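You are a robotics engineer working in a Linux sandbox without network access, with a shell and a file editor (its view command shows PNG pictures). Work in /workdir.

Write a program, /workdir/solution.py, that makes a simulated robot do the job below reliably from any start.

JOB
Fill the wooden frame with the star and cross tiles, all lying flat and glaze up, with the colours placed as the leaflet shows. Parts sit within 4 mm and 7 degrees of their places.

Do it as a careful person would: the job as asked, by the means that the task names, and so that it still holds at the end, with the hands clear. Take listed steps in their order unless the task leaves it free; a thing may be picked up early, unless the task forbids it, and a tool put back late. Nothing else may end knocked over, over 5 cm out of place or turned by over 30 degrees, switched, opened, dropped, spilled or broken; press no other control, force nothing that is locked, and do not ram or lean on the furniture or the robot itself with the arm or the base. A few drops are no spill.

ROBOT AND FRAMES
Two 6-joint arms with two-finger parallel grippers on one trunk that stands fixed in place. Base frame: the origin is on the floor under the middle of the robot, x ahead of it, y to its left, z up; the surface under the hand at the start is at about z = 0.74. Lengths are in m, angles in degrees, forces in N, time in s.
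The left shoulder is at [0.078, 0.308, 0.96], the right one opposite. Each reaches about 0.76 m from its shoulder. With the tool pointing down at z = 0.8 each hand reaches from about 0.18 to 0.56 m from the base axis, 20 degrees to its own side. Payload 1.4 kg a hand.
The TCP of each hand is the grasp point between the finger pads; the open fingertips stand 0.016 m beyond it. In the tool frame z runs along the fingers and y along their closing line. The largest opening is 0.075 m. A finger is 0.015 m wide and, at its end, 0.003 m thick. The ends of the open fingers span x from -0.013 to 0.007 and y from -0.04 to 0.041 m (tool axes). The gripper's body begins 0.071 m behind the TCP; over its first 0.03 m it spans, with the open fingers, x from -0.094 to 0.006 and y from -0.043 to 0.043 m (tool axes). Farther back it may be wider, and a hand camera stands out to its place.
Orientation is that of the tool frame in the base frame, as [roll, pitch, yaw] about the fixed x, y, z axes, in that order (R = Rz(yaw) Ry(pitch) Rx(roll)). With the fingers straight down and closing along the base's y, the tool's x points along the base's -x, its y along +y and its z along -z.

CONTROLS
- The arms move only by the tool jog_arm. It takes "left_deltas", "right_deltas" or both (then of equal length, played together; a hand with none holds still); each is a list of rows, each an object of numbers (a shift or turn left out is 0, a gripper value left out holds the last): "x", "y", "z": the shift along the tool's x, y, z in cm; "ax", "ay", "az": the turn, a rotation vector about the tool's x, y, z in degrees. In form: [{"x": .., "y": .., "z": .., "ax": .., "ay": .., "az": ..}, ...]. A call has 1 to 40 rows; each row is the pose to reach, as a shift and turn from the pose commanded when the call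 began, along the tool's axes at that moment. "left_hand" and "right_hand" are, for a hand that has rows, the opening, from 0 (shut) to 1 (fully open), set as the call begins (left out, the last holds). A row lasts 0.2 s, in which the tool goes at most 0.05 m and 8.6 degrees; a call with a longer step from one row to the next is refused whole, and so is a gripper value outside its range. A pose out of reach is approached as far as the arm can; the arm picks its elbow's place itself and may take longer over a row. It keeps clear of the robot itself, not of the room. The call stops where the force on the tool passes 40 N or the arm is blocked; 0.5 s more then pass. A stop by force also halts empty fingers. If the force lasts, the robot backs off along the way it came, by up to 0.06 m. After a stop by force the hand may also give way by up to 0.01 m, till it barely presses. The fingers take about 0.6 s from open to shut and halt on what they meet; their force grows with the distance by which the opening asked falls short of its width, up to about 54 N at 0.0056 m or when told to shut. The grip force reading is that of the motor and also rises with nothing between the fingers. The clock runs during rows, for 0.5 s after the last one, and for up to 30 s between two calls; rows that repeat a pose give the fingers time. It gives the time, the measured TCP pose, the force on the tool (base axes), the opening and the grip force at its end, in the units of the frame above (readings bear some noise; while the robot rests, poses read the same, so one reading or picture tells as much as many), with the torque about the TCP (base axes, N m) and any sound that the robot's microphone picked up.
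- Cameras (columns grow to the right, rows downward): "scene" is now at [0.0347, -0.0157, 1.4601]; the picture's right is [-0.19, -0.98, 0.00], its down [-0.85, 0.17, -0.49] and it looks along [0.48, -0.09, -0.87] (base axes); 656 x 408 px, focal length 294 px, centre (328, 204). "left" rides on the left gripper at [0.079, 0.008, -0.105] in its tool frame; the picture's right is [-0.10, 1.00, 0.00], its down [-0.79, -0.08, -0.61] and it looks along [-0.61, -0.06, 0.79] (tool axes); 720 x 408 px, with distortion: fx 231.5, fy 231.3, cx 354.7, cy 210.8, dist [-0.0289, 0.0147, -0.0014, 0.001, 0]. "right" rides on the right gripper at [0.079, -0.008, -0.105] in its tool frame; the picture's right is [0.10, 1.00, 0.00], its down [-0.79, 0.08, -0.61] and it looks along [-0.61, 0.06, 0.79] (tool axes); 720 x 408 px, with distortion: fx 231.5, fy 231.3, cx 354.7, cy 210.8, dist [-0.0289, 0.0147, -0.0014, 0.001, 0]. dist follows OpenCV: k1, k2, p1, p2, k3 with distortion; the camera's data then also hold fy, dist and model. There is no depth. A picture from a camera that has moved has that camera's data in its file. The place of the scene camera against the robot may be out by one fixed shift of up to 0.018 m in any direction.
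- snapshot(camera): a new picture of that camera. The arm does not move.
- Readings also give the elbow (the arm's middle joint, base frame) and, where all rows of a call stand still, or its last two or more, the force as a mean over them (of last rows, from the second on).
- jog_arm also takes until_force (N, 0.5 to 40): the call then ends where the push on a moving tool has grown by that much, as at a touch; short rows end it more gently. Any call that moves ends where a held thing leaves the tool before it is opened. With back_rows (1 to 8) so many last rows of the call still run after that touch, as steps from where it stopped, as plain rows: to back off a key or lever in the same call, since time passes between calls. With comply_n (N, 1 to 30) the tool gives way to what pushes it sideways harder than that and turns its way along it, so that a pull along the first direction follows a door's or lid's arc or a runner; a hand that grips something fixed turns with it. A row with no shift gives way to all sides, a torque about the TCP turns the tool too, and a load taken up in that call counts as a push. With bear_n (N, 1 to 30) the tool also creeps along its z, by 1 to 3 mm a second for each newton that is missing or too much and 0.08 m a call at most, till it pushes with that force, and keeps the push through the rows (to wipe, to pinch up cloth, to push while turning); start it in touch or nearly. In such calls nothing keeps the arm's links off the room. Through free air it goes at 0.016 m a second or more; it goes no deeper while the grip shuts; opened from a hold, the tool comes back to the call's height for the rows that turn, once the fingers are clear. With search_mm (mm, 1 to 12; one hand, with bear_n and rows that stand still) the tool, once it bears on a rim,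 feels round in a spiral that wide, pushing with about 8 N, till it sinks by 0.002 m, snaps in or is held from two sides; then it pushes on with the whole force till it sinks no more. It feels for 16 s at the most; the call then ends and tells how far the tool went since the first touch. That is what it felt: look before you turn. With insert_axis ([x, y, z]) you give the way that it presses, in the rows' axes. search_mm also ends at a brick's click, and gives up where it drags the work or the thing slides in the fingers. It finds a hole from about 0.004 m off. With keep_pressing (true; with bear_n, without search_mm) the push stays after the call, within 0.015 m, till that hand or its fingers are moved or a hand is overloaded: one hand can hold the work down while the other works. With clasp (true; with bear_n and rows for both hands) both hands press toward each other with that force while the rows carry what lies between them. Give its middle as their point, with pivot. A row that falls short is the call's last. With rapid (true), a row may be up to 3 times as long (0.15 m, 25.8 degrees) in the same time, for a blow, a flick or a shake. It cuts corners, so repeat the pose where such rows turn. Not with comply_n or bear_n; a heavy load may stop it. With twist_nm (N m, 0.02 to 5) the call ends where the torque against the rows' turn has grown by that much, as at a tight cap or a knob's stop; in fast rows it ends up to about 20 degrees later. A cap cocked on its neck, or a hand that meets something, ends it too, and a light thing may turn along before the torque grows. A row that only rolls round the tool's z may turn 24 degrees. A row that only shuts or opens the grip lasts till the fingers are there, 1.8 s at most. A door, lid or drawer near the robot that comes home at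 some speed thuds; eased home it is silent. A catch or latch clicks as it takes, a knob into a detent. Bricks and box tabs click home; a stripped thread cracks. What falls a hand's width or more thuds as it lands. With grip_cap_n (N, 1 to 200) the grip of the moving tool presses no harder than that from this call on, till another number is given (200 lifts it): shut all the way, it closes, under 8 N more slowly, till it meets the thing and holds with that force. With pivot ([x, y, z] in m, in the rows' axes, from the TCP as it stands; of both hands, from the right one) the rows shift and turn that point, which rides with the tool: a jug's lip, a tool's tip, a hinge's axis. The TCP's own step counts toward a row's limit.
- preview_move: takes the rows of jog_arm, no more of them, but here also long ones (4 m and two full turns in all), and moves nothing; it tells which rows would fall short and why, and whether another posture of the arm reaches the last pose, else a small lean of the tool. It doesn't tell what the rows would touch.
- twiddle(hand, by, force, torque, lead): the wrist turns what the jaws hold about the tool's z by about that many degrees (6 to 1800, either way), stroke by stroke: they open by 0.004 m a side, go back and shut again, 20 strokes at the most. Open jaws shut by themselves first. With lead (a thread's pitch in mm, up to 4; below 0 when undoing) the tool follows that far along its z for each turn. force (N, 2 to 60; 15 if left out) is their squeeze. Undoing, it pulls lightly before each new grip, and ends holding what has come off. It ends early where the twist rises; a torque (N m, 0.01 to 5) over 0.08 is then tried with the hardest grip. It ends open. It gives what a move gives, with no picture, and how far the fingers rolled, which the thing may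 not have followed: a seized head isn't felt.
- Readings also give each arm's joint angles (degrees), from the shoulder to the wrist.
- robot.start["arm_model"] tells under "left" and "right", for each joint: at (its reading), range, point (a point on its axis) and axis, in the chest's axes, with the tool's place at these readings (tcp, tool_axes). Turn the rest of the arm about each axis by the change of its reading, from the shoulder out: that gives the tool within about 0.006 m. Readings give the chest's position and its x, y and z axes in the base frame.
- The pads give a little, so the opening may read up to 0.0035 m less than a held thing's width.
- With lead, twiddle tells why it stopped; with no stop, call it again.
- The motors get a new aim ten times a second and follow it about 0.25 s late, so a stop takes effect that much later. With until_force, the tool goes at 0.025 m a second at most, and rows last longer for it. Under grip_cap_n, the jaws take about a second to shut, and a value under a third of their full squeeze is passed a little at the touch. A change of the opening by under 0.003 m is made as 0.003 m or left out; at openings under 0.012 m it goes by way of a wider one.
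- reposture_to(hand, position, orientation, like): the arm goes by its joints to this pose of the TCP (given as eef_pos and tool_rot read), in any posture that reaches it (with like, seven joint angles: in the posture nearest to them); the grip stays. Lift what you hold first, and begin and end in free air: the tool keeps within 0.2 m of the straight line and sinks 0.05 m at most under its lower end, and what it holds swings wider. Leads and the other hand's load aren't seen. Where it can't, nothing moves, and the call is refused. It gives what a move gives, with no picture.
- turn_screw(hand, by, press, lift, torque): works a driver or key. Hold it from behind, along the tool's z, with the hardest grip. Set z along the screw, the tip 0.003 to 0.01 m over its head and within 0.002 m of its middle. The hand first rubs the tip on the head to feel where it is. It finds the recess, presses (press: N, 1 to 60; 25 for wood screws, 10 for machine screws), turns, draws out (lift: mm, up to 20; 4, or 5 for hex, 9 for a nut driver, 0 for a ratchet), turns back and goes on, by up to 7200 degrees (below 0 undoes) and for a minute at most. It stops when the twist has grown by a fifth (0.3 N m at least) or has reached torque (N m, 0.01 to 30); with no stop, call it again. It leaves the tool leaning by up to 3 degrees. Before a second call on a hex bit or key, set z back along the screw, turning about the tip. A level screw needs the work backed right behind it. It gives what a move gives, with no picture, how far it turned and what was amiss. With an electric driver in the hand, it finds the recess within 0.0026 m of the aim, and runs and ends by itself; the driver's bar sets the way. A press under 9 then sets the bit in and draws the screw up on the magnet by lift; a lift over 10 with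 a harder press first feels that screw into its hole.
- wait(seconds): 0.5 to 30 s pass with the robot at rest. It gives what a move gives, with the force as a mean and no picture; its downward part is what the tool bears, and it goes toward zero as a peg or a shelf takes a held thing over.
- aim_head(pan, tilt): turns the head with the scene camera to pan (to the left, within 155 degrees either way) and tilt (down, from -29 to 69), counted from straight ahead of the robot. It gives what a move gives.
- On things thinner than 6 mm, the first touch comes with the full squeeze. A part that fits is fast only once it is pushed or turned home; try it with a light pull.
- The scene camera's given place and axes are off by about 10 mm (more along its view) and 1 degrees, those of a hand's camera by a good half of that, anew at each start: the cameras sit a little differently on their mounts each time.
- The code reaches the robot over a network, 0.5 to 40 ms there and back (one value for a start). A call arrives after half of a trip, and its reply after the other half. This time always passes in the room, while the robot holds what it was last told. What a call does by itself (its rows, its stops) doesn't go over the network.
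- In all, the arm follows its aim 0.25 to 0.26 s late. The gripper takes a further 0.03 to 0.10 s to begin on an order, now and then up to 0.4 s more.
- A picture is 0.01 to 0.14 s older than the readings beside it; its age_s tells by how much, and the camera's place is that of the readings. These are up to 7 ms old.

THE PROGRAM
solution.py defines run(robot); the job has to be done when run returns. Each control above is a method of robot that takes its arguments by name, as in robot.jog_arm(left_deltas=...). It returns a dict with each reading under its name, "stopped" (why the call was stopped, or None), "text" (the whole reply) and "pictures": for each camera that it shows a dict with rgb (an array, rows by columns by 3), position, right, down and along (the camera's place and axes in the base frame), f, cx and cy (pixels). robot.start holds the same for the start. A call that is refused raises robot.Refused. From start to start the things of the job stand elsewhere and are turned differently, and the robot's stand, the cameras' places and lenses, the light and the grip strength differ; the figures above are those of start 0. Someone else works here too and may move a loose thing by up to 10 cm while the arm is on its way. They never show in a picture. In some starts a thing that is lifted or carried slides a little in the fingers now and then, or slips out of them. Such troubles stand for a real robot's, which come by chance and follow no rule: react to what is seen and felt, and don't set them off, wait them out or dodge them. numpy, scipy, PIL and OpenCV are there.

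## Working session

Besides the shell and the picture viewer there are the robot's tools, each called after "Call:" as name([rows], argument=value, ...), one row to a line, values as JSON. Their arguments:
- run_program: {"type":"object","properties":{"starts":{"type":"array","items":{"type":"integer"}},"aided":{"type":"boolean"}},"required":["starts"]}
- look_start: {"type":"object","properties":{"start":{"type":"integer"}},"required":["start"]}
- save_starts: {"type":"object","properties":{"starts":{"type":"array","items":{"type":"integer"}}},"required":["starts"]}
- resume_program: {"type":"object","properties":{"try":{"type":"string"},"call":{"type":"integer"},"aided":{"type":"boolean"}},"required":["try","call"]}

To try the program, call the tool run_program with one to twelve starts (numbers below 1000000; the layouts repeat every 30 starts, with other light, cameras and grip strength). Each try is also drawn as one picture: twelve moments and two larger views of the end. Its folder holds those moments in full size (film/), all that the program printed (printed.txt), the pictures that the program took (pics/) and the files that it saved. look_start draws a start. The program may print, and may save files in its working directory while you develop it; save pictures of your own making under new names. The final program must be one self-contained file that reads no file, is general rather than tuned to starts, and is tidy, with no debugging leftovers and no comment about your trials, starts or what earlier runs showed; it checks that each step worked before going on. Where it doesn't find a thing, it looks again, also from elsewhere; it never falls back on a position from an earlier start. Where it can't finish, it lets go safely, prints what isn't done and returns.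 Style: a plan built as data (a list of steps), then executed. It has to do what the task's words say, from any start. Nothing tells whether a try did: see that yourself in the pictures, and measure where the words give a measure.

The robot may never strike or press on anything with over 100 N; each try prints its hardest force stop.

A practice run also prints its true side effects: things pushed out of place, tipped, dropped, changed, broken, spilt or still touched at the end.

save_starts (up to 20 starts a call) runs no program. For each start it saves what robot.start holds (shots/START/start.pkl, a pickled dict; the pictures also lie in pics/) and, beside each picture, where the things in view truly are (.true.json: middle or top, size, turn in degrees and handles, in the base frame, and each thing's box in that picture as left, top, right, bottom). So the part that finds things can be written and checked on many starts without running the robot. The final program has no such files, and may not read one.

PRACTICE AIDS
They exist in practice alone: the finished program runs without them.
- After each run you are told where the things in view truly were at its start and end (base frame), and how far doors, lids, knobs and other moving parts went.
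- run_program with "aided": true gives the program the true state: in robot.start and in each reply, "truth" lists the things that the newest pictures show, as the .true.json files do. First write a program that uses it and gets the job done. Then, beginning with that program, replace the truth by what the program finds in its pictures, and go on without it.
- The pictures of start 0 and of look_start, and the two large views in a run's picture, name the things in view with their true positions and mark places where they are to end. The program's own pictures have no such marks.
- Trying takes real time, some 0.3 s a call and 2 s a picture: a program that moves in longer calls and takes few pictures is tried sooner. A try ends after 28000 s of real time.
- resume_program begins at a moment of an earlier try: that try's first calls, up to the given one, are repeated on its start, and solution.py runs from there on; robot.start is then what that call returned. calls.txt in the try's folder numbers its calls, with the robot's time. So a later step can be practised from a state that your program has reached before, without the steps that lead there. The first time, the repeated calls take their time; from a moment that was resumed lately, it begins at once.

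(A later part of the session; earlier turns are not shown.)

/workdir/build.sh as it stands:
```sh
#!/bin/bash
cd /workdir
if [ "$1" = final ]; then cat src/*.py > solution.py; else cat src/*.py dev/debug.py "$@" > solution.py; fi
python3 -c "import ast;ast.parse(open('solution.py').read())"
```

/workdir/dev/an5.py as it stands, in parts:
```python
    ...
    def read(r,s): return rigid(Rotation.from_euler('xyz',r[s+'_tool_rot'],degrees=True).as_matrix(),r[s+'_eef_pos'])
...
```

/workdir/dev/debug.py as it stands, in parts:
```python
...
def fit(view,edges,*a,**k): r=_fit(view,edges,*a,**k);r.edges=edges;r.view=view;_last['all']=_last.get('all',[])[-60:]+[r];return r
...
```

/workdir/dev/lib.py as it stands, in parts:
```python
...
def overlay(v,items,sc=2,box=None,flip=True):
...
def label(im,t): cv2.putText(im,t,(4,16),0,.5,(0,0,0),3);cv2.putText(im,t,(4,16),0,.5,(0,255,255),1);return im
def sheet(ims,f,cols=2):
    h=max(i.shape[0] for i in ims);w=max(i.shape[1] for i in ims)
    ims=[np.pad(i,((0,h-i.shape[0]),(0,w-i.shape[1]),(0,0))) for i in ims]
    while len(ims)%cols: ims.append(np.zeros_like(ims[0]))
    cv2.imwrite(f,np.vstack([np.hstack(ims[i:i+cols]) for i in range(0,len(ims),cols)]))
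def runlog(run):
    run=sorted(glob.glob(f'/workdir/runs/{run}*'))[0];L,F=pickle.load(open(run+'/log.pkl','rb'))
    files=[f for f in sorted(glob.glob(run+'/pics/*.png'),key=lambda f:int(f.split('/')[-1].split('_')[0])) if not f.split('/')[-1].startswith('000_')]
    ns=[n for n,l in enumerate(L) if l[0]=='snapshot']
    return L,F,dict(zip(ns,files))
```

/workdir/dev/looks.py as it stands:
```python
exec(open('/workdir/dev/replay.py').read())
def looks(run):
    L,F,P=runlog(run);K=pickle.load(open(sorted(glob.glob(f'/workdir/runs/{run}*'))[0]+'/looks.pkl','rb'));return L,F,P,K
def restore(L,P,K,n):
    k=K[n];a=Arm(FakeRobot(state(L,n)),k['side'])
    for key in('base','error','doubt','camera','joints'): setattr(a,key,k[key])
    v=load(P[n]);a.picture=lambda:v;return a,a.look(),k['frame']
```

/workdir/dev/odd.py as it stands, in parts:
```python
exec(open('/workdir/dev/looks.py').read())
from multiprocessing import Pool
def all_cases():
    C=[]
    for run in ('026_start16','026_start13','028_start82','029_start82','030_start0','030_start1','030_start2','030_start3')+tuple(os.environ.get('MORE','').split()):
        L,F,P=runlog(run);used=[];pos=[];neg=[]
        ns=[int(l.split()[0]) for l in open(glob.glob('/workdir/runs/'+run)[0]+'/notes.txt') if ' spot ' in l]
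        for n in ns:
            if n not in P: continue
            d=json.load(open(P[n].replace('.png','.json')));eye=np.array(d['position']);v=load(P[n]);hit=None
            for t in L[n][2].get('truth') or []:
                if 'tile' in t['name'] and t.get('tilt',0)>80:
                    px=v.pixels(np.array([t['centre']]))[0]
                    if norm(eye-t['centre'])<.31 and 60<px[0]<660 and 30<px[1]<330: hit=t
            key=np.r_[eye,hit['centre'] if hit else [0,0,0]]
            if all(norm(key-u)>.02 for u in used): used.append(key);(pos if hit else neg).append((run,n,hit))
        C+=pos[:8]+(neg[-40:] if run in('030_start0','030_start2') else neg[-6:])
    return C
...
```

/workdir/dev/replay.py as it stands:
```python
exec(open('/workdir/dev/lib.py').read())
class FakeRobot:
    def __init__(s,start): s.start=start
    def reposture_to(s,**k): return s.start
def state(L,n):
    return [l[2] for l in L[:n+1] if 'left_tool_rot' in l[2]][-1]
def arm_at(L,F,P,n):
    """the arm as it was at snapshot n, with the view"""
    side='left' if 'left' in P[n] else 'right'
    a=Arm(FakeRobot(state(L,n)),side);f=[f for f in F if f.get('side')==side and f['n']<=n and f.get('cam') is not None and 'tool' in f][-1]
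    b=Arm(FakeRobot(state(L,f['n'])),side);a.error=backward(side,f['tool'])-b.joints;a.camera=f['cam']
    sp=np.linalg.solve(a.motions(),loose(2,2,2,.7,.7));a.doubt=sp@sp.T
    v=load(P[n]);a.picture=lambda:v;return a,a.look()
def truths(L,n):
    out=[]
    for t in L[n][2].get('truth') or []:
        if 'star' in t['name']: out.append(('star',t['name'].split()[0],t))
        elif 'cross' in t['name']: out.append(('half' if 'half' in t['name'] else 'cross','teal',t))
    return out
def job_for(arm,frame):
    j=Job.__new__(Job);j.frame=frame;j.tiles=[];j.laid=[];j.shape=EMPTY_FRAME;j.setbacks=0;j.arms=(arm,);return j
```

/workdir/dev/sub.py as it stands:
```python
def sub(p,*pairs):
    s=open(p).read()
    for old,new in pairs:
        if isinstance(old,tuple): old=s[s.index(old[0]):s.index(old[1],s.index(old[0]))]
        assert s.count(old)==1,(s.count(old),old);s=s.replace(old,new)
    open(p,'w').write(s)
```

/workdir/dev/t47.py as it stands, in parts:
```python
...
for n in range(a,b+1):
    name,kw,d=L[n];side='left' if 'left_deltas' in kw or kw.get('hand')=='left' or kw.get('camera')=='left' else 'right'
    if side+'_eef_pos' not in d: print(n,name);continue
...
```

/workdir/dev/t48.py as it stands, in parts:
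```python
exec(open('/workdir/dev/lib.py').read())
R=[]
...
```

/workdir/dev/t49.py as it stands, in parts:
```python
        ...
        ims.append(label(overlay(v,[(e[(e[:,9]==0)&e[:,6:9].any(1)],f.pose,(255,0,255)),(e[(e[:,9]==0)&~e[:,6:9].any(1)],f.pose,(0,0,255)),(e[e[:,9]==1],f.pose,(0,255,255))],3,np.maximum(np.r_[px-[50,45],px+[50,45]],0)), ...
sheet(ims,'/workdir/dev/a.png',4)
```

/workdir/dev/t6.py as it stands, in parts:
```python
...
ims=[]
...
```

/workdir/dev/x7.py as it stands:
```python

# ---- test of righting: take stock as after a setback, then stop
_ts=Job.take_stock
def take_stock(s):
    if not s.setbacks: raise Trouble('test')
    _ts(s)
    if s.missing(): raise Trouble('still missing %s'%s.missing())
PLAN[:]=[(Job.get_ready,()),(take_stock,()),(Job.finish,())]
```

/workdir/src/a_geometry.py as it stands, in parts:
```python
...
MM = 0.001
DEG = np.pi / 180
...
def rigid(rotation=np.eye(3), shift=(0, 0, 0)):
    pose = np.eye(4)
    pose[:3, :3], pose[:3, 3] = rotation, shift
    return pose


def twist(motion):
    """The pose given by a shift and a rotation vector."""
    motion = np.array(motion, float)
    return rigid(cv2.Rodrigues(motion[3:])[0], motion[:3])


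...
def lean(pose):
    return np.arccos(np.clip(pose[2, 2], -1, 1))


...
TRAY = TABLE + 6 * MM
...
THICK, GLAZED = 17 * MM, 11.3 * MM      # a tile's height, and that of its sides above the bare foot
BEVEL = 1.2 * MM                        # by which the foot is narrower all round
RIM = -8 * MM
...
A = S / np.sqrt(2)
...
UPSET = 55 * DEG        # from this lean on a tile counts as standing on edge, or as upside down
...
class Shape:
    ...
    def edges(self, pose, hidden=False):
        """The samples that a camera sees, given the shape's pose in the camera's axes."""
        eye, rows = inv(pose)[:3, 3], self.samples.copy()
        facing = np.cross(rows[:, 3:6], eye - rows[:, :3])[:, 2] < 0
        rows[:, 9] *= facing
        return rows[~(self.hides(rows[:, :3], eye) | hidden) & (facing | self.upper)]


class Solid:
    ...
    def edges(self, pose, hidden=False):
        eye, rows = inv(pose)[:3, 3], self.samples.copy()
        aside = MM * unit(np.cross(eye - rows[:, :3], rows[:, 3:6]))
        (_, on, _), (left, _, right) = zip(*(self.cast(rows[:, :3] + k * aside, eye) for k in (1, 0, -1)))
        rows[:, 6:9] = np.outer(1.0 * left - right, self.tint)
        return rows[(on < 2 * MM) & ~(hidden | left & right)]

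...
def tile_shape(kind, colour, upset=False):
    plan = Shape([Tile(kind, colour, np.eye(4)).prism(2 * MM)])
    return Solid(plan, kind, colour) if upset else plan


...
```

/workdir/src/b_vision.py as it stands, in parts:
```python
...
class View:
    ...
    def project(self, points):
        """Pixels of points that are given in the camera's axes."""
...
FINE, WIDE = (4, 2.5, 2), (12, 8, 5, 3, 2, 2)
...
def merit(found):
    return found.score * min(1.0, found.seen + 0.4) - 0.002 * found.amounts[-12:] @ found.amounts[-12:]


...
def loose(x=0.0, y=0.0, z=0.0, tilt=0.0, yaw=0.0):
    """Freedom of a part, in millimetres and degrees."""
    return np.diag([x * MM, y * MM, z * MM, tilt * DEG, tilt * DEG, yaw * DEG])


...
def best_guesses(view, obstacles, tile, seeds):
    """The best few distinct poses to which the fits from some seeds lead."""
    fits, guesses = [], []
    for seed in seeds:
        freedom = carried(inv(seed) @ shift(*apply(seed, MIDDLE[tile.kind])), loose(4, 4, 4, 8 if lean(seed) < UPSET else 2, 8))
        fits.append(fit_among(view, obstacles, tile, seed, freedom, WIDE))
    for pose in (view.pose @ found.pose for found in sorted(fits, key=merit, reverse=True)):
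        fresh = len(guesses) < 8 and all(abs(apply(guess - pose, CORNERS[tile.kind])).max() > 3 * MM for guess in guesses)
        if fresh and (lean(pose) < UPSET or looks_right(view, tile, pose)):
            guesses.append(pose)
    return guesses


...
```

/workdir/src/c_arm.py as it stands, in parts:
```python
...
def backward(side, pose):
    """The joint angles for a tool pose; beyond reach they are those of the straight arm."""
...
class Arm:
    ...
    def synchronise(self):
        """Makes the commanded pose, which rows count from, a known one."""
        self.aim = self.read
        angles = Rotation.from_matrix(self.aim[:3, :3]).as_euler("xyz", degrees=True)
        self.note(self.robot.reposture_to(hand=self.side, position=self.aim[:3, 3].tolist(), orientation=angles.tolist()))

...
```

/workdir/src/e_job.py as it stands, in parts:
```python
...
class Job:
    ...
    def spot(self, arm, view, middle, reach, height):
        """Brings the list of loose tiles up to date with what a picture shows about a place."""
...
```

```bash
cd /workdir && grep '!!!' runs/033_start0/notes.txt | head -8| cut -c60-200; python3 - <<'E'
exec(open('/workdir/dev/lib.py').read())
L,F,P=runlog('033_start0')
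for n in range(4,16):
    name,kw,d=L[n];print(n,name,len(kw.get('left_deltas',[])),d['left_eef_pos'],d['left_joint angles'],d['clock'])
    if name=='jog_arm' and n<9:
        a=L[n-1][1];A=rigid(Rotation.from_euler('xyz',a['orientation'],degrees=True).as_matrix(),a['position'])
        for r in kw['left_deltas'][:4]:
            p=A@twist(np.array(list(r.values()))/np.repeat([100,1/DEG],3));print('   ',p[:3,3].round(3),(backward('left',p)/DEG).round())
L,F,P=runlog('030_start0');n=332;a=L[n-1][1];A=rigid(Rotation.from_euler('xyz',a['orientation'],degrees=True).as_matrix(),a['position'])
for r in L[n][1]['left_deltas'][:8]:
    p=A@twist(np.array(list(r.values()))/np.repeat([100,1/DEG],3));print('   ',p[:3,3].round(3),(backward('left',p)/DEG).round())
E
```

```text
he arm can: row 1 (row 1: the arm would meet the other arm; short by 0.015 m and 2.0 degrees)']
he arm can: row 1 (row 1: the arm would meet the other arm; short by 0.037 m and 5.0 degrees)']
he arm can: row 1 (row 1: the arm would meet the other arm; short by 0.043 m and 5.0 degrees)']
he arm can: row 1 (row 1: the arm would meet the other arm; short by 0.036 m and 5.0 degrees)']
the arm can: row 1 (row 1: the arm would meet the other arm; short by 0.042 m and 5.0 degrees)']
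the arm can: row 1 (row 1: the arm would meet the other arm; short by 0.011 m and 1.0 degrees)']
the arm can: row 1 (row 1: the arm would meet the other arm; short by 0.031 m and 4.0 degrees)']
the arm can: row 1 (row 1: the arm would meet the other arm; short by 0.04 m and 5.0 degrees)']
4 reposture_to 0 [0.1957, -0.1699, 0.7849] [68.3, 75.0, 0.0, 30.4, 85.5, 88.6, 96.3] 344.9
5 jog_arm 25 [0.196, -0.1674, 0.7821] [68.1, 75.1, 0.0, 31.1, 85.3, 88.6, 96.3] 345.7
    [ 0.22 -0.17  0.81] [-65.  71.  32.  84.  91. -96.]
    [ 0.25 -0.17  0.83] [-63.  68.  32.  84.  91. -96.]
    [ 0.27 -0.17  0.85] [-60.  66.  32.  84.  91. -96.]
    [ 0.29 -0.16  0.87] [-58.  64.  32.  84.  91. -96.]
6 reposture_to 0 [0.1957, -0.168, 0.7823] [68.2, 75.0, 0.0, 31.1, 85.2, 88.6, 96.3] 346.4
7 jog_arm 25 [0.1964, -0.1678, 0.7825] [68.1, 75.1, 0.0, 31.0, 85.2, 88.6, 96.3] 347.1
    [ 0.23 -0.16  0.81] [-64.  70.  35.  84.  91. -96.]
    [ 0.27 -0.15  0.83] [-60.  68.  33.  84.  91. -96.]
    [ 0.31 -0.15  0.85] [-56.  68.  30.  84.  91. -96.]
    [ 0.34 -0.13  0.86] [-52.  66.  30.  84.  91. -96.]
8 reposture_to 0 [0.1959, -0.1679, 0.7826] [68.2, 75.0, 0.0, 31.1, 85.2, 88.6, 96.3] 347.8
9 jog_arm 24 [0.1964, -0.1683, 0.7834] [68.1, 75.1, 0.0, 30.8, 85.3, 88.6, 96.3] 348.6
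10 reposture_to 0 [0.196, -0.1686, 0.783] [68.2, 75.0, 0.0, 30.9, 85.2, 88.6, 96.3] 349.4
11 jog_arm 25 [0.1965, -0.1679, 0.7835] [68.1, 74.9, 0.0, 31.0, 85.3, 88.6, 96.3] 350.3
12 reposture_to 0 [0.1962, -0.1684, 0.7849] [68.2, 75.1, 0.0, 30.4, 85.7, 88.6, 96.3] 351.0
13 jog_arm 26 [0.1963, -0.1682, 0.7848] [68.1, 75.0, 0.0, 30.6, 85.7, 88.6, 96.3] 351.8
14 reposture_to 0 [0.1961, -0.1683, 0.7849] [68.2, 75.0, 0.0, 30.5, 85.7, 88.6, 96.3] 352.5
15 jog_arm 24 [0.1951, -0.1665, 0.7825] [68.2, 75.0, 0.0, 31.2, 85.5, 88.6, 96.3] 353.3
    [ 0.19 -0.16  0.76] [-68.  78.  30.  86.  93. -96.]
    [ 0.19 -0.16  0.75] [-68.  79.  30.  86.  93. -96.]
    [ 0.19 -0.17  0.77] [-68.  77.  30.  86.  93. -96.]
    [ 0.2  -0.18  0.81] [-68.  73.  30.  86.  93. -96.]
    [ 0.2  -0.17  0.82] [-67.  70.  34.  86.  93. -96.]
    [ 0.2  -0.15  0.85] [-66.  62.  41.  86.  93. -95.]
    [ 0.21 -0.13  0.88] [-65.  54.  49.  86.  92. -93.]
    [ 0.21 -0.09  0.89] [-63.  43.  68.  78.  91. -91.]
```

Call:
resume_program(try="030_start0", call=118, aided=true)

```text
start 0: the program ran to its end; ended at 591 s after 158 calls; force stops 0; side effects: none; picture: runs/034_start0/film.png
truly, at the start (base frame, m): tile frame middle [0.462, -0.073, 0.757], turned -75.0 degrees; blue star tile middle [0.384, 0.134, 0.754], turned -91.0 degrees; yellow star tile middle [0.47, 0.22, 0.754], turned -65.0 degrees; cross tile middle [0.565, 0.172, 0.754], turned -71.0 degrees; yellow star tile middle [0.385, 0.222, 0.754], turned -52.0 degrees; white star tile middle [0.469, 0.132, 0.754], turned -39.0 degrees; white star tile middle [0.472, 0.309, 0.754], turned -78.0 degrees; blue star tile middle [0.387, 0.31, 0.754], turned -26.0 degrees; half cross tile middle [0.396, -0.322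, 0.754], turned -83.0 degrees; cross tile middle [0.562, -0.359, 0.754], turned -98.0 degrees; half cross tile middle [0.404, -0.502, 0.754], turned -96.0 degrees; half cross tile middle [0.399, -0.408, 0.754], turned -18.0 degrees; half cross tile middle [0.455, -0.497, 0.754], turned 87.0 degrees; half cross tile middle [0.461, -0.412, 0.754], turned 102.0 degrees; half cross tile middle [0.462, -0.327, 0.754], turned 177.0 degrees; right tile tray middle [0.522, -0.407, 0.747], turned -88.0 degrees
truly, at the end (base frame, m): tile frame middle [0.367, -0.053, 0.757], turned -98.0 degrees; blue star tile middle [0.384, 0.134, 0.754], turned -91.0 degrees; yellow star tile middle [0.47, 0.22, 0.754], turned -65.0 degrees; cross tile middle [0.565, 0.172, 0.754], turned -71.0 degrees; yellow star tile middle [0.385, 0.222, 0.754], turned -52.0 degrees; white star tile middle [0.469, 0.132, 0.754], turned -39.0 degrees; white star tile middle [0.472, 0.309, 0.754], turned -78.0 degrees; blue star tile middle [0.387, 0.31, 0.754], turned -26.0 degrees; half cross tile middle [0.396, -0.322, 0.754], turned -83.0 degrees; cross tile middle [0.562, -0.359, 0.754], turned -98.0 degrees; half cross tile middle [0.404, -0.502, 0.754], turned -96.0 degrees; half cross tile middle [0.399, -0.408, 0.754], turned -18.0 degrees; half cross tile middle [0.262, -0.361, 0.748], turned -151.0 degrees; half cross tile middle [0.461, -0.412, 0.754], turned 102.0 degrees; half cross tile middle [0.462, -0.327, 0.754], turned 177.0 degrees; yellow t-shirt middle [0.351, -0.709, 0.773], its own corners (two of the hem, then the upper outer ends) [[0.287, -0.704, 0.741], [0.325, -0.714, 0.741], [0.376, -0.802, 0.741], [0.301, -0.63, 0.741]], the middle of its top edge [0.448, -0.725, 0.741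], 22% lying open
Setback in take_stock(): test
Setback in take_stock(): a tile had fallen over, and has been turned
```

```bash
cd /workdir && ./build.sh dev/x8.py
```

```text
(no output)
```

Call:
run_program(starts=[2,4,5,6,7,8], aided=true)

```text
start 2: the program ran to its end; ended at 1059 s after 454 calls; force stops 0; side effects: none; picture: runs/035_start2/film.png
truly, at the start (base frame, m): tile frame middle [0.542, -0.117, 0.757], turned -98.0 degrees; blue star tile middle [0.463, 0.119, 0.754], turned -87.0 degrees; yellow star tile middle [0.543, 0.212, 0.754], turned -61.0 degrees; cross tile middle [0.642, 0.171, 0.754], turned -67.0 degrees; yellow star tile middle [0.458, 0.207, 0.754], turned -48.0 degrees; white star tile middle [0.548, 0.124, 0.754], turned -35.0 degrees; white star tile middle [0.538, 0.3, 0.754], turned -74.0 degrees; blue star tile middle [0.453, 0.295, 0.754], turned -22.0 degrees; half cross tile middle [0.44, -0.32, 0.754], turned -85.0 degrees; cross tile middle [0.604, -0.364, 0.754], turned -100.0 degrees; half cross tile middle [0.439, -0.501, 0.754], turned -98.0 degrees; half cross tile middle [0.439, -0.406, 0.754], turned -20.0 degrees; half cross tile middle [0.491, -0.497, 0.754], turned 85.0 degrees; half cross tile middle [0.501, -0.413, 0.754], turned 100.0 degrees; half cross tile middle [0.506, -0.328, 0.754], turned 175.0 degrees; yellow t-shirt middle [0.401, -0.709, 0.773], its own corners (two of the hem, then the upper outer ends) [[0.337, -0.704, 0.741], [0.375, -0.714, 0.741], [0.426, -0.802, 0.741], [0.351, -0.63, 0.741]], the middle of its top edge [0.498, -0.725, 0.741], 22% lying open
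truly, at the end (base frame, m): tile frame middle [0.36, -0.061, 0.757], turned -100.0 degrees; blue star tile middle [0.463, 0.119, 0.754], turned -87.0 degrees; yellow star tile middle [0.543, 0.212, 0.754], turned -61.0 degrees; cross tile middle [0.642, 0.171, 0.754], turned -67.0 degrees; yellow star tile middle [0.458, 0.207, 0.754], turned -48.0 degrees; white star tile middle [0.548, 0.124, 0.754], turned -35.0 degrees; white star tile middle [0.538, 0.3, 0.754], turned -74.0 degrees; blue star tile middle [0.453, 0.295, 0.754], turned -22.0 degrees; half cross tile middle [0.44, -0.32, 0.754], turned -85.0 degrees; cross tile middle [0.289, -0.455, 0.748], turned 42.0 degrees; half cross tile middle [0.439, -0.501, 0.754], turned -98.0 degrees; half cross tile middle [0.439, -0.406, 0.754], turned -20.0 degrees; half cross tile middle [0.51, -0.193, 0.748], turned -93.0 degrees; half cross tile middle [0.501, -0.413, 0.754], turned 100.0 degrees; half cross tile middle [0.506, -0.328, 0.754], turned 175.0 degrees; yellow t-shirt middle [0.401, -0.709, 0.773], its own corners (two of the hem, then the upper outer ends) [[0.337, -0.704, 0.741], [0.375, -0.714, 0.741], [0.426, -0.802, 0.741], [0.351, -0.63, 0.741]], the middle of its top edge [0.498, -0.725, 0.741], 22% lying open
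Setback in pull_frame(): the frame is not in the hand
Setback in tidy(): test
Setback in tidy(): still missing Counter({('cross', 'teal'): 1})
Setback in tidy(): a tile had fallen over, and has been turned
Setback in tidy(): test
Setback in tidy(): test
Setback in tidy(): a tile had fallen over, and has been turned

start 4: the program ran to its end; ended at 333 s after 193 calls; force stops 0; side effects: none; picture: runs/035_start4/film.png
truly, at the start (base frame, m): tile frame middle [0.489, 0.08, 0.757], turned -92.0 degrees; blue star tile middle [0.405, 0.307, 0.754], turned -92.0 degrees; yellow star tile middle [0.493, 0.392, 0.754], turned -66.0 degrees; cross tile middle [0.587, 0.342, 0.754], turned -72.0 degrees; yellow star tile middle [0.408, 0.396, 0.754], turned -53.0 degrees; white star tile middle [0.49, 0.304, 0.754], turned -40.0 degrees; white star tile middle [0.497, 0.481, 0.754], turned -79.0 degrees; blue star tile middle [0.412, 0.484, 0.754], turned -27.0 degrees; half cross tile middle [0.386, -0.181, 0.754], turned -86.0 degrees; cross tile middle [0.55, -0.227, 0.754], turned -101.0 degrees; half cross tile middle [0.384, -0.362, 0.754], turned -99.0 degrees; half cross tile middle [0.385, -0.267, 0.754], turned -21.0 degrees; half cross tile middle [0.435, -0.359, 0.754], turned 84.0 degrees; half cross tile middle [0.446, -0.275, 0.754], turned 99.0 degrees; half cross tile middle [0.452, -0.19, 0.754], turned 174.0 degrees; yellow t-shirt middle [0.351, -0.559, 0.773], its own corners (two of the hem, then the upper outer ends) [[0.287, -0.554, 0.741], [0.325, -0.564, 0.741], [0.376, -0.652, 0.741], [0.301, -0.48, 0.741]], the middle of its top edge [0.448, -0.575, 0.741], 22% lying open
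truly, at the end (base frame, m): tile frame middle [0.355, 0.04, 0.757], turned -95.0 degrees; blue star tile middle [0.405, 0.307, 0.754], turned -92.0 degrees; yellow star tile middle [0.493, 0.392, 0.754], turned -66.0 degrees; cross tile middle [0.311, 0.427, 0.748], turned 159.0 degrees; yellow star tile middle [0.408, 0.396, 0.754], turned -53.0 degrees; white star tile middle [0.49, 0.304, 0.754], turned -40.0 degrees; white star tile middle [0.497, 0.481, 0.754], turned -79.0 degrees; blue star tile middle [0.412, 0.484, 0.754], turned -27.0 degrees; half cross tile middle [0.386, -0.181, 0.754], turned -86.0 degrees; cross tile middle [0.55, -0.227, 0.754], turned -101.0 degrees; half cross tile middle [0.384, -0.362, 0.754], turned -99.0 degrees; half cross tile middle [0.385, -0.267, 0.754], turned -21.0 degrees; half cross tile middle [0.435, -0.359, 0.754], turned 84.0 degrees; half cross tile middle [0.231, -0.287, 0.748], turned 177.0 degrees; half cross tile middle [0.452, -0.19, 0.754], turned 174.0 degrees; yellow t-shirt middle [0.351, -0.559, 0.773], its own corners (two of the hem, then the upper outer ends) [[0.287, -0.554, 0.741], [0.325, -0.564, 0.741], [0.376, -0.652, 0.741], [0.301, -0.48, 0.741]], the middle of its top edge [0.448, -0.575, 0.741], 22% lying open
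Setback in tidy(): test
Setback in tidy(): test
Setback in tidy(): test
Setback in tidy(): a tile had fallen over, and has been turned

start 5: the program ran to its end; ended at 381 s after 217 calls; force stops 0; side effects: none; picture: runs/035_start5/film.png
truly, at the start (base frame, m): tile frame middle [0.469, -0.033, 0.757], turned -122.0 degrees; blue star tile middle [0.407, 0.202, 0.754], turned -89.0 degrees; yellow star tile middle [0.49, 0.292, 0.754], turned -63.0 degrees; cross tile middle [0.587, 0.248, 0.754], turned -69.0 degrees; yellow star tile middle [0.405, 0.29, 0.754], turned -50.0 degrees; white star tile middle [0.492, 0.204, 0.754], turned -37.0 degrees; white star tile middle [0.488, 0.381, 0.754], turned -76.0 degrees; blue star tile middle [0.403, 0.379, 0.754], turned -24.0 degrees; half cross tile middle [0.377, -0.271, 0.754], turned -82.0 degrees; cross tile middle [0.544, -0.304, 0.754], turned -97.0 degrees; half cross tile middle [0.388, -0.451, 0.754], turned -95.0 degrees; half cross tile middle [0.382, -0.357, 0.754], turned -17.0 degrees; half cross tile middle [0.439, -0.444, 0.754], turned 88.0 degrees; half cross tile middle [0.444, -0.36, 0.754], turned 103.0 degrees; half cross tile middle [0.443, -0.275, 0.754], turned 178.0 degrees; left tile tray middle [0.538, 0.293, 0.747], turned -89.0 degrees
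truly, at the end (base frame, m): tile frame middle [0.38, 0.003, 0.757], turned -102.0 degrees; blue star tile middle [0.407, 0.202, 0.754], turned -89.0 degrees; yellow star tile middle [0.49, 0.292, 0.754], turned -63.0 degrees; cross tile middle [0.25, 0.316, 0.748], turned 48.0 degrees; yellow star tile middle [0.405, 0.29, 0.754], turned -50.0 degrees; white star tile middle [0.492, 0.204, 0.754], turned -37.0 degrees; white star tile middle [0.31, 0.449, 0.749], turned 54.0 degrees; blue star tile middle [0.403, 0.379, 0.754], turned -24.0 degrees; half cross tile middle [0.377, -0.271, 0.754], turned -82.0 degrees; cross tile middle [0.544, -0.304, 0.754], turned -97.0 degrees; half cross tile middle [0.388, -0.451, 0.754], turned -95.0 degrees; half cross tile middle [0.382, -0.357, 0.754], turned -17.0 degrees; half cross tile middle [0.439, -0.444, 0.754], turned 88.0 degrees; half cross tile middle [0.444, -0.36, 0.754], turned 103.0 degrees; half cross tile middle [0.443, -0.275, 0.754], turned 178.0 degrees; yellow t-shirt middle [0.351, -0.659, 0.773], its own corners (two of the hem, then the upper outer ends) [[0.287, -0.654, 0.741], [0.325, -0.664, 0.741], [0.376, -0.752, 0.741], [0.301, -0.58, 0.741]], the middle of its top edge [0.448, -0.675, 0.741], 22% lying open
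Setback in pull_frame(): the frame has been moved
Setback in tidy(): test
Setback in tidy(): a tile had fallen over, and has been turned
Setback in mess(): the tile is not where it was
Setback in tidy(): test
Setback in tidy(): test

start 6: the program ran to its end; ended at 673 s after 304 calls; force stops 0; side effects: none; picture: runs/035_start6/film.png
truly, at the start (base frame, m): tile frame middle [0.582, 0.02, 0.757], turned -68.0 degrees; blue star tile middle [0.461, 0.234, 0.754], turned -90.0 degrees; yellow star tile middle [0.547, 0.322, 0.754], turned -64.0 degrees; cross tile middle [0.643, 0.275, 0.754], turned -70.0 degrees; yellow star tile middle [0.462, 0.323, 0.754], turned -51.0 degrees; white star tile middle [0.546, 0.234, 0.754], turned -38.0 degrees; white star tile middle [0.548, 0.41, 0.754], turned -77.0 degrees; blue star tile middle [0.463, 0.411, 0.754], turned -25.0 degrees; half cross tile middle [0.471, -0.215, 0.754], turned -82.0 degrees; cross tile middle [0.637, -0.25, 0.754], turned -97.0 degrees; half cross tile middle [0.48, -0.395, 0.754], turned -95.0 degrees; half cross tile middle [0.475, -0.301, 0.754], turned -17.0 degrees; half cross tile middle [0.531, -0.389, 0.754], turned 88.0 degrees; half cross tile middle [0.537, -0.304, 0.754], turned 103.0 degrees; half cross tile middle [0.537, -0.22, 0.754], turned 178.0 degrees; yellow t-shirt middle [0.451, -0.609, 0.773], its own corners (two of the hem, then the upper outer ends) [[0.387, -0.604, 0.741], [0.425, -0.614, 0.741], [0.476, -0.702, 0.741], [0.401, -0.53, 0.741]], the middle of its top edge [0.548, -0.625, 0.741], 22% lying open
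truly, at the end (base frame, m): tile frame middle [0.296, -0.053, 0.757], turned -83.0 degrees; blue star tile middle [0.462, 0.234, 0.754], turned -90.0 degrees; yellow star tile middle [0.547, 0.322, 0.754], turned -64.0 degrees; cross tile middle [0.323, 0.202, 0.748], turned -47.0 degrees; yellow star tile middle [0.462, 0.323, 0.754], turned -51.0 degrees; white star tile middle [0.546, 0.234, 0.754], turned -38.0 degrees; white star tile middle [0.548, 0.41, 0.754], turned -77.0 degrees; blue star tile middle [0.463, 0.411, 0.754], turned -25.0 degrees; half cross tile middle [0.471, -0.215, 0.754], turned -82.0 degrees; cross tile middle [0.637, -0.25, 0.754], turned -97.0 degrees; half cross tile middle [0.48, -0.395, 0.754], turned -95.0 degrees; half cross tile middle [0.475, -0.301, 0.754], turned -17.0 degrees; half cross tile middle [0.531, -0.389, 0.754], turned 88.0 degrees; half cross tile middle [0.537, -0.304, 0.754], turned 103.0 degrees; half cross tile middle [0.537, -0.22, 0.754], turned 178.0 degrees; yellow t-shirt middle [0.451, -0.609, 0.773], its own corners (two of the hem, then the upper outer ends) [[0.387, -0.604, 0.741], [0.425, -0.614, 0.741], [0.476, -0.702, 0.741], [0.401, -0.53, 0.741]], the middle of its top edge [0.548, -0.625, 0.741], 22% lying open
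Setback in tidy(): test
Setback in mess(): the tile is not where it was
Setback in tidy(): test
Setback in tidy(): a tile had fallen over, and has been turned
Setback in tidy(): test

start 7: the program ran to its end; ended at 348 s after 196 calls; force stops 0; side effects: none; picture: runs/035_start7/film.png
truly, at the start (base frame, m): tile frame middle [0.58, -0.155, 0.757], turned -76.0 degrees; blue star tile middle [0.479, 0.096, 0.754], turned -93.0 degrees; yellow star tile middle [0.568, 0.18, 0.754], turned -67.0 degrees; cross tile middle [0.662, 0.129, 0.754], turned -73.0 degrees; yellow star tile middle [0.483, 0.184, 0.754], turned -54.0 degrees; white star tile middle [0.564, 0.092, 0.754], turned -41.0 degrees; white star tile middle [0.572, 0.268, 0.754], turned -80.0 degrees; blue star tile middle [0.487, 0.273, 0.754], turned -28.0 degrees; half cross tile middle [0.492, -0.369, 0.754], turned -90.0 degrees; cross tile middle [0.652, -0.426, 0.754], turned -105.0 degrees; half cross tile middle [0.477, -0.549, 0.754], turned -103.0 degrees; half cross tile middle [0.485, -0.455, 0.754], turned -25.0 degrees; half cross tile middle [0.528, -0.549, 0.754], turned 80.0 degrees; half cross tile middle [0.546, -0.466, 0.754], turned 95.0 degrees; right tile tray middle [0.606, -0.469, 0.747], turned -95.0 degrees; left tile tray middle [0.616, 0.178, 0.747], turned -93.0 degrees
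truly, at the end (base frame, m): tile frame middle [0.322, -0.04, 0.757], turned -99.0 degrees; blue star tile middle [0.479, 0.096, 0.754], turned -93.0 degrees; yellow star tile middle [0.568, 0.18, 0.754], turned -67.0 degrees; cross tile middle [0.662, 0.129, 0.754], turned -73.0 degrees; yellow star tile middle [0.483, 0.184, 0.754], turned -54.0 degrees; white star tile middle [0.564, 0.092, 0.754], turned -41.0 degrees; white star tile middle [0.572, 0.268, 0.754], turned -80.0 degrees; blue star tile middle [0.487, 0.273, 0.754], turned -28.0 degrees; half cross tile middle [0.492, -0.369, 0.754], turned -90.0 degrees; cross tile middle [0.368, -0.39, 0.748], turned 57.0 degrees; half cross tile middle [0.477, -0.549, 0.754], turned -103.0 degrees; half cross tile middle [0.485, -0.455, 0.754], turned -25.0 degrees; half cross tile middle [0.39, -0.422, 0.748], turned 155.0 degrees; half cross tile middle [0.546, -0.466, 0.754], turned 95.0 degrees; half cross tile middle [0.557, -0.383, 0.754], turned 170.0 degrees; right tile tray middle [0.606, -0.469, 0.747], turned -95.0 degrees
Setback in pull_frame(): the frame is not in the hand
Setback in tidy(): test
Setback in tidy(): test
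Setback in tidy(): test

start 8: the program ran to its end; ended at 467 s after 259 calls; force stops 0; side effects: none; picture: runs/035_start8/film.png
truly, at the start (base frame, m): tile frame middle [0.521, 0.055, 0.757], turned -82.0 degrees; blue star tile middle [0.46, 0.331, 0.754], turned -95.0 degrees; yellow star tile middle [0.553, 0.411, 0.754], turned -69.0 degrees; cross tile middle [0.644, 0.356, 0.754], turned -75.0 degrees; yellow star tile middle [0.468, 0.419, 0.754], turned -56.0 degrees; white star tile middle [0.545, 0.323, 0.754], turned -43.0 degrees; white star tile middle [0.561, 0.499, 0.754], turned -82.0 degrees; blue star tile middle [0.476, 0.507, 0.754], turned -30.0 degrees; half cross tile middle [0.445, -0.173, 0.754], turned -85.0 degrees; cross tile middle [0.609, -0.216, 0.754], turned -100.0 degrees; half cross tile middle [0.446, -0.353, 0.754], turned -98.0 degrees; half cross tile middle [0.445, -0.259, 0.754], turned -20.0 degrees; half cross tile middle [0.497, -0.349, 0.754], turned 85.0 degrees; half cross tile middle [0.507, -0.265, 0.754], turned 100.0 degrees; half cross tile middle [0.511, -0.18, 0.754], turned 175.0 degrees; yellow t-shirt middle [0.402, -0.559, 0.773], its own corners (two of the hem, then the upper outer ends) [[0.337, -0.554, 0.741], [0.375, -0.563, 0.741], [0.426, -0.652, 0.741], [0.352, -0.48, 0.741]], the middle of its top edge [0.498, -0.575, 0.741], 22% lying open
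truly, at the end (base frame, m): tile frame middle [0.352, 0.019, 0.757], turned -97.0 degrees; blue star tile middle [0.46, 0.331, 0.754], turned -95.0 degrees; yellow star tile middle [0.553, 0.411, 0.754], turned -69.0 degrees; cross tile middle [0.33, 0.248, 0.748], turned -166.0 degrees; yellow star tile middle [0.468, 0.419, 0.754], turned -56.0 degrees; white star tile middle [0.545, 0.323, 0.754], turned -43.0 degrees; white star tile middle [0.561, 0.499, 0.754], turned -82.0 degrees; blue star tile middle [0.476, 0.507, 0.754], turned -30.0 degrees; half cross tile middle [0.445, -0.173, 0.754], turned -85.0 degrees; cross tile middle [0.609, -0.216, 0.754], turned -100.0 degrees; half cross tile middle [0.446, -0.353, 0.754], turned -98.0 degrees; half cross tile middle [0.437, -0.296, 0.754], turned -15.0 degrees; half cross tile middle [0.497, -0.349, 0.754], turned 85.0 degrees; half cross tile middle [0.335, -0.279, 0.748], turned -121.0 degrees; half cross tile middle [0.511, -0.18, 0.754], turned 175.0 degrees; yellow t-shirt middle [0.402, -0.559, 0.773], its own corners (two of the hem, then the upper outer ends) [[0.337, -0.554, 0.741], [0.375, -0.563, 0.741], [0.426, -0.652, 0.741], [0.352, -0.48, 0.741]], the middle of its top edge [0.498, -0.575, 0.741], 22% lying open
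Setback in pull_frame(): the frame is not in the hand
Setback in tidy(): test
Setback in tidy(): a tile had fallen over, and has been turned
Setback in tidy(): test
Setback in tidy(): a tile had fallen over, and has been turned
Setback in tidy(): test
```

```bash
cd /workdir && for s in 2 4 5 6 7 8; do echo "== $s"; grep -E "INJECT|ODD|TROUBLE|RESCUE|!!!|GRAB|SHOVE" runs/035_start$s/notes.txt | grep -v "ODD \[\]" | cut -c1-110; done; grep -E "SURVEY|WORK| frame" runs/035_start6/notes.txt | cut -c1-70 | awk 'NR%3==0' | head -30
```

```text
== 2
40 !!! stopped in row 5 (right hand): the held thing left the tool; the commanded pose is now the measured one
40 !!! text ['stopped in row 5 (right hand): the held thing left the tool; the commanded pose is now the measu
41 TROUBLE in drag the frame is not in the hand sc 0.77
120 INJECT cross over
123 GRAB right cross teal (617 -344 766.3 80.8) tilt 43 w 18 op 32 cost 4.8
140 ODD [('cross tile', [0.314, -0.353, 0.762], 75)]
145 ODD [('cross tile', [0.314, -0.353, 0.762], 75)]
359 RESCUE cross teal (320 -333 765.8 5.9) err [ 5.1 12.0  2.0] tilt 78 true 75
365 GRAB right cross teal (320 -332 765.4 6.8) tilt -10 w 17 op 37 cost 3.7
375 ODD [('cross tile', [0.313, -0.352, 0.789], 76)]
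383 TROUBLE in rescue a tile had fallen over, and has been turned sc 0.68
392 INJECT none star
394 INJECT half over
397 GRAB right half teal (523 -483 763.1 175.9) tilt 43 w 18 op 32 cost -0.9
414 ODD [('half cross tile', [0.289, -0.34, 0.755], 90)]
419 ODD [('half cross tile', [0.317, -0.299, 0.755], 90)]
427 RESCUE half teal (334 -279 737.8 -111.0) err [11.8 13.1 -1.4] tilt 89 true 90
433 GRAB right half teal (333 -279 737.5 0.3) tilt -10 w 17 op 37 cost 0.1
439 ODD [('half cross tile', [0.316, -0.299, 0.783], 89)]
447 TROUBLE in rescue a tile had fallen over, and has been turned sc 0.75
== 4
94 INJECT none star
96 INJECT cross over
99 GRAB left cross teal (600 319 762.4 15.1) tilt 43 w 18 op 32 cost 4.8
128 INJECT half edge
131 GRAB right half teal (478 -297 769.6 -173.6) tilt 43 w 18 op 32 cost -0.8
150 ODD [('half cross tile', [0.24, -0.374, 0.755], 90)]
158 RESCUE half teal (259 -423 748.4 48.0) err [ 11.9 -52.9   9.6] tilt 92 true 90
164 GRAB right half teal (258 -424 748.3 -24.8) tilt -10 w 17 op 37 cost 0.2
178 ODD [('half cross tile', [0.239, -0.372, 0.779], 89)]
186 TROUBLE in rescue a tile had fallen over, and has been turned sc 0.85
== 5
27 TROUBLE in drag the frame has been moved sc 0.64
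102 INJECT cross edge
105 GRAB left cross teal (596 232 760.8 19.8) tilt 43 w 18 op 32 cost 4.9
120 ODD [('cross tile', [0.277, 0.227, 0.762], 90)]
128 RESCUE cross teal (282 227 761.4 -5.5) err [ 4.6 -8.3 -0.6] tilt 90 true 90
134 GRAB left cross teal (282 227 761.2 -6.7) tilt -10 w 17 op 37 cost 3.6
146 ODD [('cross tile', [0.275, 0.227, 0.79], 89)]
154 TROUBLE in rescue a tile had fallen over, and has been turned sc 0.77
163 INJECT half over
166 GRAB right half teal (454 -444 764.6 178.4) tilt 43 w 18 op 32 cost -0.9
174 TROUBLE in see_tile the tile is not where it was sc 0.30
181 INJECT star over
184 GRAB left star white (496 369 764.1 12.7) tilt 43 w 55 op 69 cost 4.9
== 6
112 INJECT none star
114 INJECT half over
117 GRAB right half teal (553 -382 762.5 178.6) tilt 43 w 18 op 32 cost -0.9
127 TROUBLE in see_tile the tile is not where it was sc 0.37
134 INJECT cross over
137 GRAB left cross teal (652 269 757.3 21.6) tilt 43 w 18 op 32 cost 4.9
154 ODD [('cross tile', [0.314, 0.294, 0.762], 75)]
159 ODD [('cross tile', [0.314, 0.294, 0.762], 75)]
179 TROUBLE in look_about the place cannot be looked at sc 0.16
239 TROUBLE in look_about the place cannot be looked at sc 0.65
257 TROUBLE in look_about the place cannot be looked at sc 0.75
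271 RESCUE cross teal (330 298 765.0 19.9) err [16.8 -3.9  0.8] tilt 75 true 75
277 GRAB left cross teal (330 298 762.7 16.9) tilt -10 w 17 op 37 cost 3.7
285 ODD [('cross tile', [0.315, 0.293, 0.788], 74)]
293 TROUBLE in rescue a tile had fallen over, and has been turned sc 0.69
== 7
40 !!! stopped in row 4 (right hand): the held thing left the tool; the commanded pose is now the measured one
40 !!! text ['stopped in row 4 (right hand): the held thing left the tool; the commanded pose is now the measu
41 TROUBLE in drag the frame is not in the hand sc 0.77
120 INJECT half over
123 GRAB right half teal (551 -584 765.2 170.2) tilt 43 w 18 op 32 cost -0.9
146 ODD [('half cross tile', [0.365, -0.466, 0.755], 90)]
151 ODD [('half cross tile', [0.39, -0.421, 0.748], 180)]
160 INJECT cross over
163 GRAB right cross teal (668 -453 757.1 73.3) tilt 43 w 18 op 32 cost 4.9
175 ODD [('half cross tile', [0.39, -0.421, 0.748], 180)]
182 ODD [('half cross tile', [0.39, -0.422, 0.748], 180)]
187 ODD [('half cross tile', [0.39, -0.422, 0.748], 180)]
196 INJECT none star
== 8
42 !!! stopped in row 5 (left hand): the held thing left the tool; the commanded pose is now the measured one 
42 !!! text ['stopped in row 5 (left hand): the held thing left the tool; the commanded pose is now the measur
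43 TROUBLE in drag the frame is not in the hand sc 0.71
112 INJECT half over
115 GRAB right half teal (538 -267 766.1 -170.1) tilt 43 w 18 op 32 cost -0.9
138 ODD [('half cross tile', [0.329, -0.254, 0.755], 90)]
143 ODD [('half cross tile', [0.33, -0.195, 0.755], 90)]
151 RESCUE half teal (344 -192 738.0 34.0) err [15.7 -4.2 -0.7] tilt 94 true 90
157 GRAB right half teal (344 -192 737.1 4.5) tilt -10 w 17 op 37 cost 1.1
165 ODD [('half cross tile', [0.329, -0.196, 0.781], 90)]
173 TROUBLE in rescue a tile had fallen over, and has been turned sc 0.71
182 INJECT cross edge
185 GRAB left cross teal (657 366 758.5 16.0) tilt 43 w 18 op 32 cost 4.9
214 ODD [('cross tile', [0.306, 0.34, 0.762], 75)]
226 RESCUE cross teal (319 337 765.3 -167.2) err [12.9  5.2  1.1] tilt 75 true 75
232 GRAB left cross teal (318 336 763.5 -165.7) tilt -10 w 17 op 37 cost 3.8
240 ODD [('cross tile', [0.305, 0.339, 0.789], 75)]
248 TROUBLE in rescue a tile had fallen over, and has been turned sc 0.74
259 INJECT none star
21  frame (588 21 775.0 23.9) b(6 -2) sc 0.64 seen 0.95 dq [-0.8 -2.3 
27  frame (588 21 775.0 23.1) b(19 8) sc 0.74 seen 0.71 dq [-0.8  2.0 
33  frame (588 21 775.0 23.3) b(18 8) sc 0.67 seen 0.62 dq [-0.8  1.8 
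39  frame (513 16 775.0 5.0) b(18 8) sc 0.66 seen 0.65 dq [-1.1  1.6 -
45  frame (377 6 775.0 -4.9) b(18 8) sc 0.67 seen 0.64 dq [-1.3  1.3 -
55  frame (369 7 775.0 -5.0) b(14 8) sc 0.62 seen 0.89 dq [-2.0  1.0 -
101  frame (303 -62 775.0 7.7) b(15 6) sc 0.65 seen 0.52 dq [-2.3  1.9
112 SURVEY (303 -62 775.0 8.5)
193  frame (303 -62 775.0 7.6) b(7 -3) sc 0.62 seen 0.87 dq [-1.1 -3.1
199  frame (303 -62 775.0 7.2) b(5 -2) sc 0.68 seen 0.95 dq [-0.8 -3.3
205  frame (303 -62 775.0 6.3) b(4 -5) sc 0.74 seen 0.48 dq [-0.8 -2.6
211  frame (303 -62 775.0 5.7) b(5 -3) sc 0.64 seen 0.67 dq [-0.4 -2.7
217  frame (303 -62 775.0 6.7) b(4 -5) sc 0.66 seen 0.87 dq [-0.7 -2.5
223  frame (303 -62 775.0 6.6) b(2 -5) sc 0.65 seen 0.94 dq [-0.6 -2.3
229  frame (303 -62 775.0 6.3) b(2 -5) sc 0.66 seen 0.86 dq [-0.5 -1.9
237  frame (303 -62 775.0 7.0) b(20 -0) sc 0.74 seen 0.67 dq [-0.7  1.
243  frame (303 -62 775.0 7.5) b(18 -1) sc 0.69 seen 0.63 dq [-1.1  1.
251  frame (303 -62 775.0 8.7) b(18 -1) sc 0.71 seen 0.69 dq [-1.1  1.
263  frame (303 -62 775.0 7.4) b(17 -2) sc 0.77 seen 0.85 dq [-0.7  0.
```

```bash
cd /workdir && grep -v move runs/035_start7/notes.txt | awk '$1>=151 && $1<=160' | cut -c1-330; cat > dev/t53.py <<'E'
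exec(open('/workdir/dev/looks.py').read())
L,F,P,K=looks('035_start7');ims=[]
for n in [n for n in K if 152<n<195]:
    arm,v,fr=restore(L,P,K,n);j=job_for(arm,fr);c=np.array([.39,-.421,.757]);j.spot(arm,v,c[:2],.1,TRAY+THICK)
    for t in j.tiles:
      if norm(t.middle-c)<.05:
        th=inv(v.pose)@t.pose;e=tile_shape(t.kind,t.colour).edges(th);f=fit(v,e,th,loose(1,1,1,0,1),FINE);px=v.project(th[None,:3,3])[0]
        ims.append(label(overlay(v,[(e,f.pose,(255,0,255))],3,np.maximum(np.r_[px-[50,45],px+[50,45]],0)),'%d %s %.2f'%(n,t.kind,merit(f))))
sheet(ims[:8],'/workdir/dev/a.png',4)
E
rm -f dev/a.png; python3 dev/t53.py
```

```text
151 ODD [('half cross tile', [0.39, -0.421, 0.748], 180)]
155 LOOK 381 -478 missing {('half', 'teal'): 1}
157  spot 19 ht(513 -517 764.2 66.1) sw(569 107 765.3 5.0) sw(575 285 765.0 11.0) sy(487 198 764.6 37.2) sy(574 195 763.6 24.1) sb(490 288 763.1 18.4) sb(485 106 762.0 -1.5) su(637 513 765.5 -1.2) su(693 517 760.3 3.1) su(582 513 762.0 0.7) su(517 510 773.4 1.2) su(368 550 757.5 1.5) ht(469 -578 763.0 -12.4) ht(483 -399 760.9 0.
157 FALLEN None
160 SURVEY (332 -43 775.0 -9.3)
160 DETOUR 11.6
160 INJECT cross over
```

View /workdir/dev/a.png

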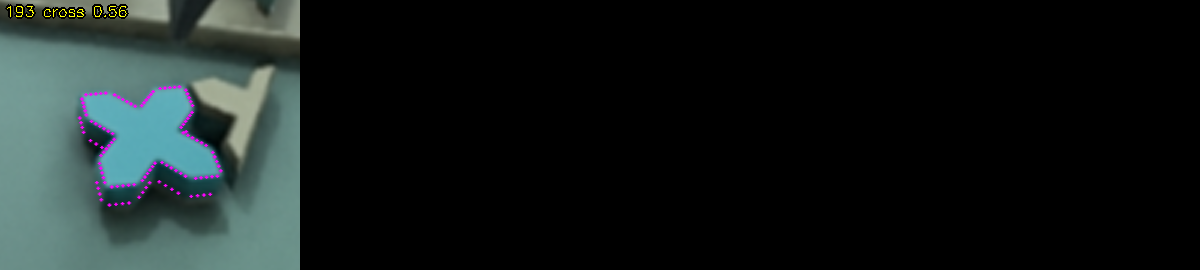

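```bash
cd /workdir && python3 - <<'E'
exec(open('dev/sub.py').read())
sub('src/b_vision.py',('8 if lean(seed) < UPSET else 2','8 if lean(seed) < np.pi - UPSET else 2'))
sub('src/a_geometry.py',('BEVEL = 1.2 * MM','BEVEL = 1.5 * MM'))
E
./build.sh dev/x7.py
```

```text
(no output)
```

Call:
resume_program(try="030_start2", call=200, aided=true)

```text
start 2: the program ran to its end; ended at 5694 s after 1650 calls; force stops 0; side effects: none; picture: runs/036_start2/film.png
truly, at the start (base frame, m): tile frame middle [0.542, -0.117, 0.757], turned -98.0 degrees; blue star tile middle [0.463, 0.119, 0.754], turned -87.0 degrees; yellow star tile middle [0.543, 0.212, 0.754], turned -61.0 degrees; cross tile middle [0.642, 0.171, 0.754], turned -67.0 degrees; yellow star tile middle [0.458, 0.207, 0.754], turned -48.0 degrees; white star tile middle [0.548, 0.124, 0.754], turned -35.0 degrees; white star tile middle [0.538, 0.3, 0.754], turned -74.0 degrees; blue star tile middle [0.453, 0.295, 0.754], turned -22.0 degrees; half cross tile middle [0.44, -0.32, 0.754], turned -85.0 degrees; cross tile middle [0.604, -0.364, 0.754], turned -100.0 degrees; half cross tile middle [0.439, -0.501, 0.754], turned -98.0 degrees; half cross tile middle [0.439, -0.406, 0.754], turned -20.0 degrees; half cross tile middle [0.491, -0.497, 0.754], turned 85.0 degrees; half cross tile middle [0.501, -0.413, 0.754], turned 100.0 degrees; half cross tile middle [0.506, -0.328, 0.754], turned 175.0 degrees; yellow t-shirt middle [0.401, -0.709, 0.773], its own corners (two of the hem, then the upper outer ends) [[0.337, -0.704, 0.741], [0.375, -0.714, 0.741], [0.426, -0.802, 0.741], [0.351, -0.63, 0.741]], the middle of its top edge [0.498, -0.725, 0.741], 22%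 lying open
truly, at the end (base frame, m): tile frame middle [0.436, -0.097, 0.757], turned -102.0 degrees; blue star tile middle [0.463, 0.119, 0.754], turned -87.0 degrees; yellow star tile middle [0.543, 0.212, 0.754], turned -61.0 degrees; cross tile middle [0.642, 0.171, 0.754], turned -67.0 degrees; yellow star tile middle [0.458, 0.207, 0.754], turned -48.0 degrees; white star tile middle [0.548, 0.124, 0.754], turned -35.0 degrees; white star tile middle [0.538, 0.3, 0.754], turned -74.0 degrees; blue star tile middle [0.453, 0.295, 0.754], turned -22.0 degrees; half cross tile middle [0.44, -0.32, 0.754], turned -85.0 degrees; cross tile middle [0.285, -0.445, 0.748], turned 45.0 degrees; half cross tile middle [0.439, -0.501, 0.754], turned -98.0 degrees; half cross tile middle [0.439, -0.406, 0.754], turned -20.0 degrees; half cross tile middle [0.282, -0.25, 0.748], turned -177.0 degrees; half cross tile middle [0.501, -0.413, 0.754], turned 100.0 degrees; half cross tile middle [0.506, -0.328, 0.754], turned 175.0 degrees; yellow t-shirt middle [0.401, -0.709, 0.773], its own corners (two of the hem, then the upper outer ends) [[0.337, -0.704, 0.741], [0.375, -0.714, 0.741], [0.426, -0.802, 0.741], [0.351, -0.63, 0.741]], the middle of its top edge [0.498, -0.725, 0.741], 22% lying open
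Setback in take_stock(): test
Setback in take_stock(): still missing Counter({('half', 'teal'): 1})
Setback in take_stock(): still missing Counter({('half', 'teal'): 1})
Setback in take_stock(): still missing Counter({('half', 'teal'): 1})
Setback in take_stock(): still missing Counter({('half', 'teal'): 1})
Setback in take_stock(): still missing Counter({('half', 'teal'): 1})
Setback in take_stock(): still missing Counter({('half', 'teal'): 1})
Setback in take_stock(): still missing Counter({('half', 'teal'): 1})
Setback in take_stock(): still missing Counter({('half', 'teal'): 1})
Setback in take_stock(): still missing Counter({('half', 'teal'): 1})
Setback in take_stock(): still missing Counter({('half', 'teal'): 1})
Setback in take_stock(): a tile had fallen over, and has been turned
Not done: stopped at take_stock(); tiles not laid: [('half', 'teal', 2, 1, 180), ('half', 'teal', 2, -1, 180), ('half', 'teal', 0, 3, -90), ('star', 'yellow', 1, 2, 0), ('star', 'white', 1, 0, 0), ('star', 'blue', 1, -2, 0), ('half', 'teal', 0, -3, 90), ('cross', 'teal', 0, 1, 0), ('cross', 'teal', 0, -1, 0), ('star', 'blue', -1, 2, 0), ('star', 'white', -1, 0, 0), ('star', 'yellow', -1, -2, 0), ('half', 'teal', -2, 1, 0), ('half', 'teal', -2, -1, 0)]
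```

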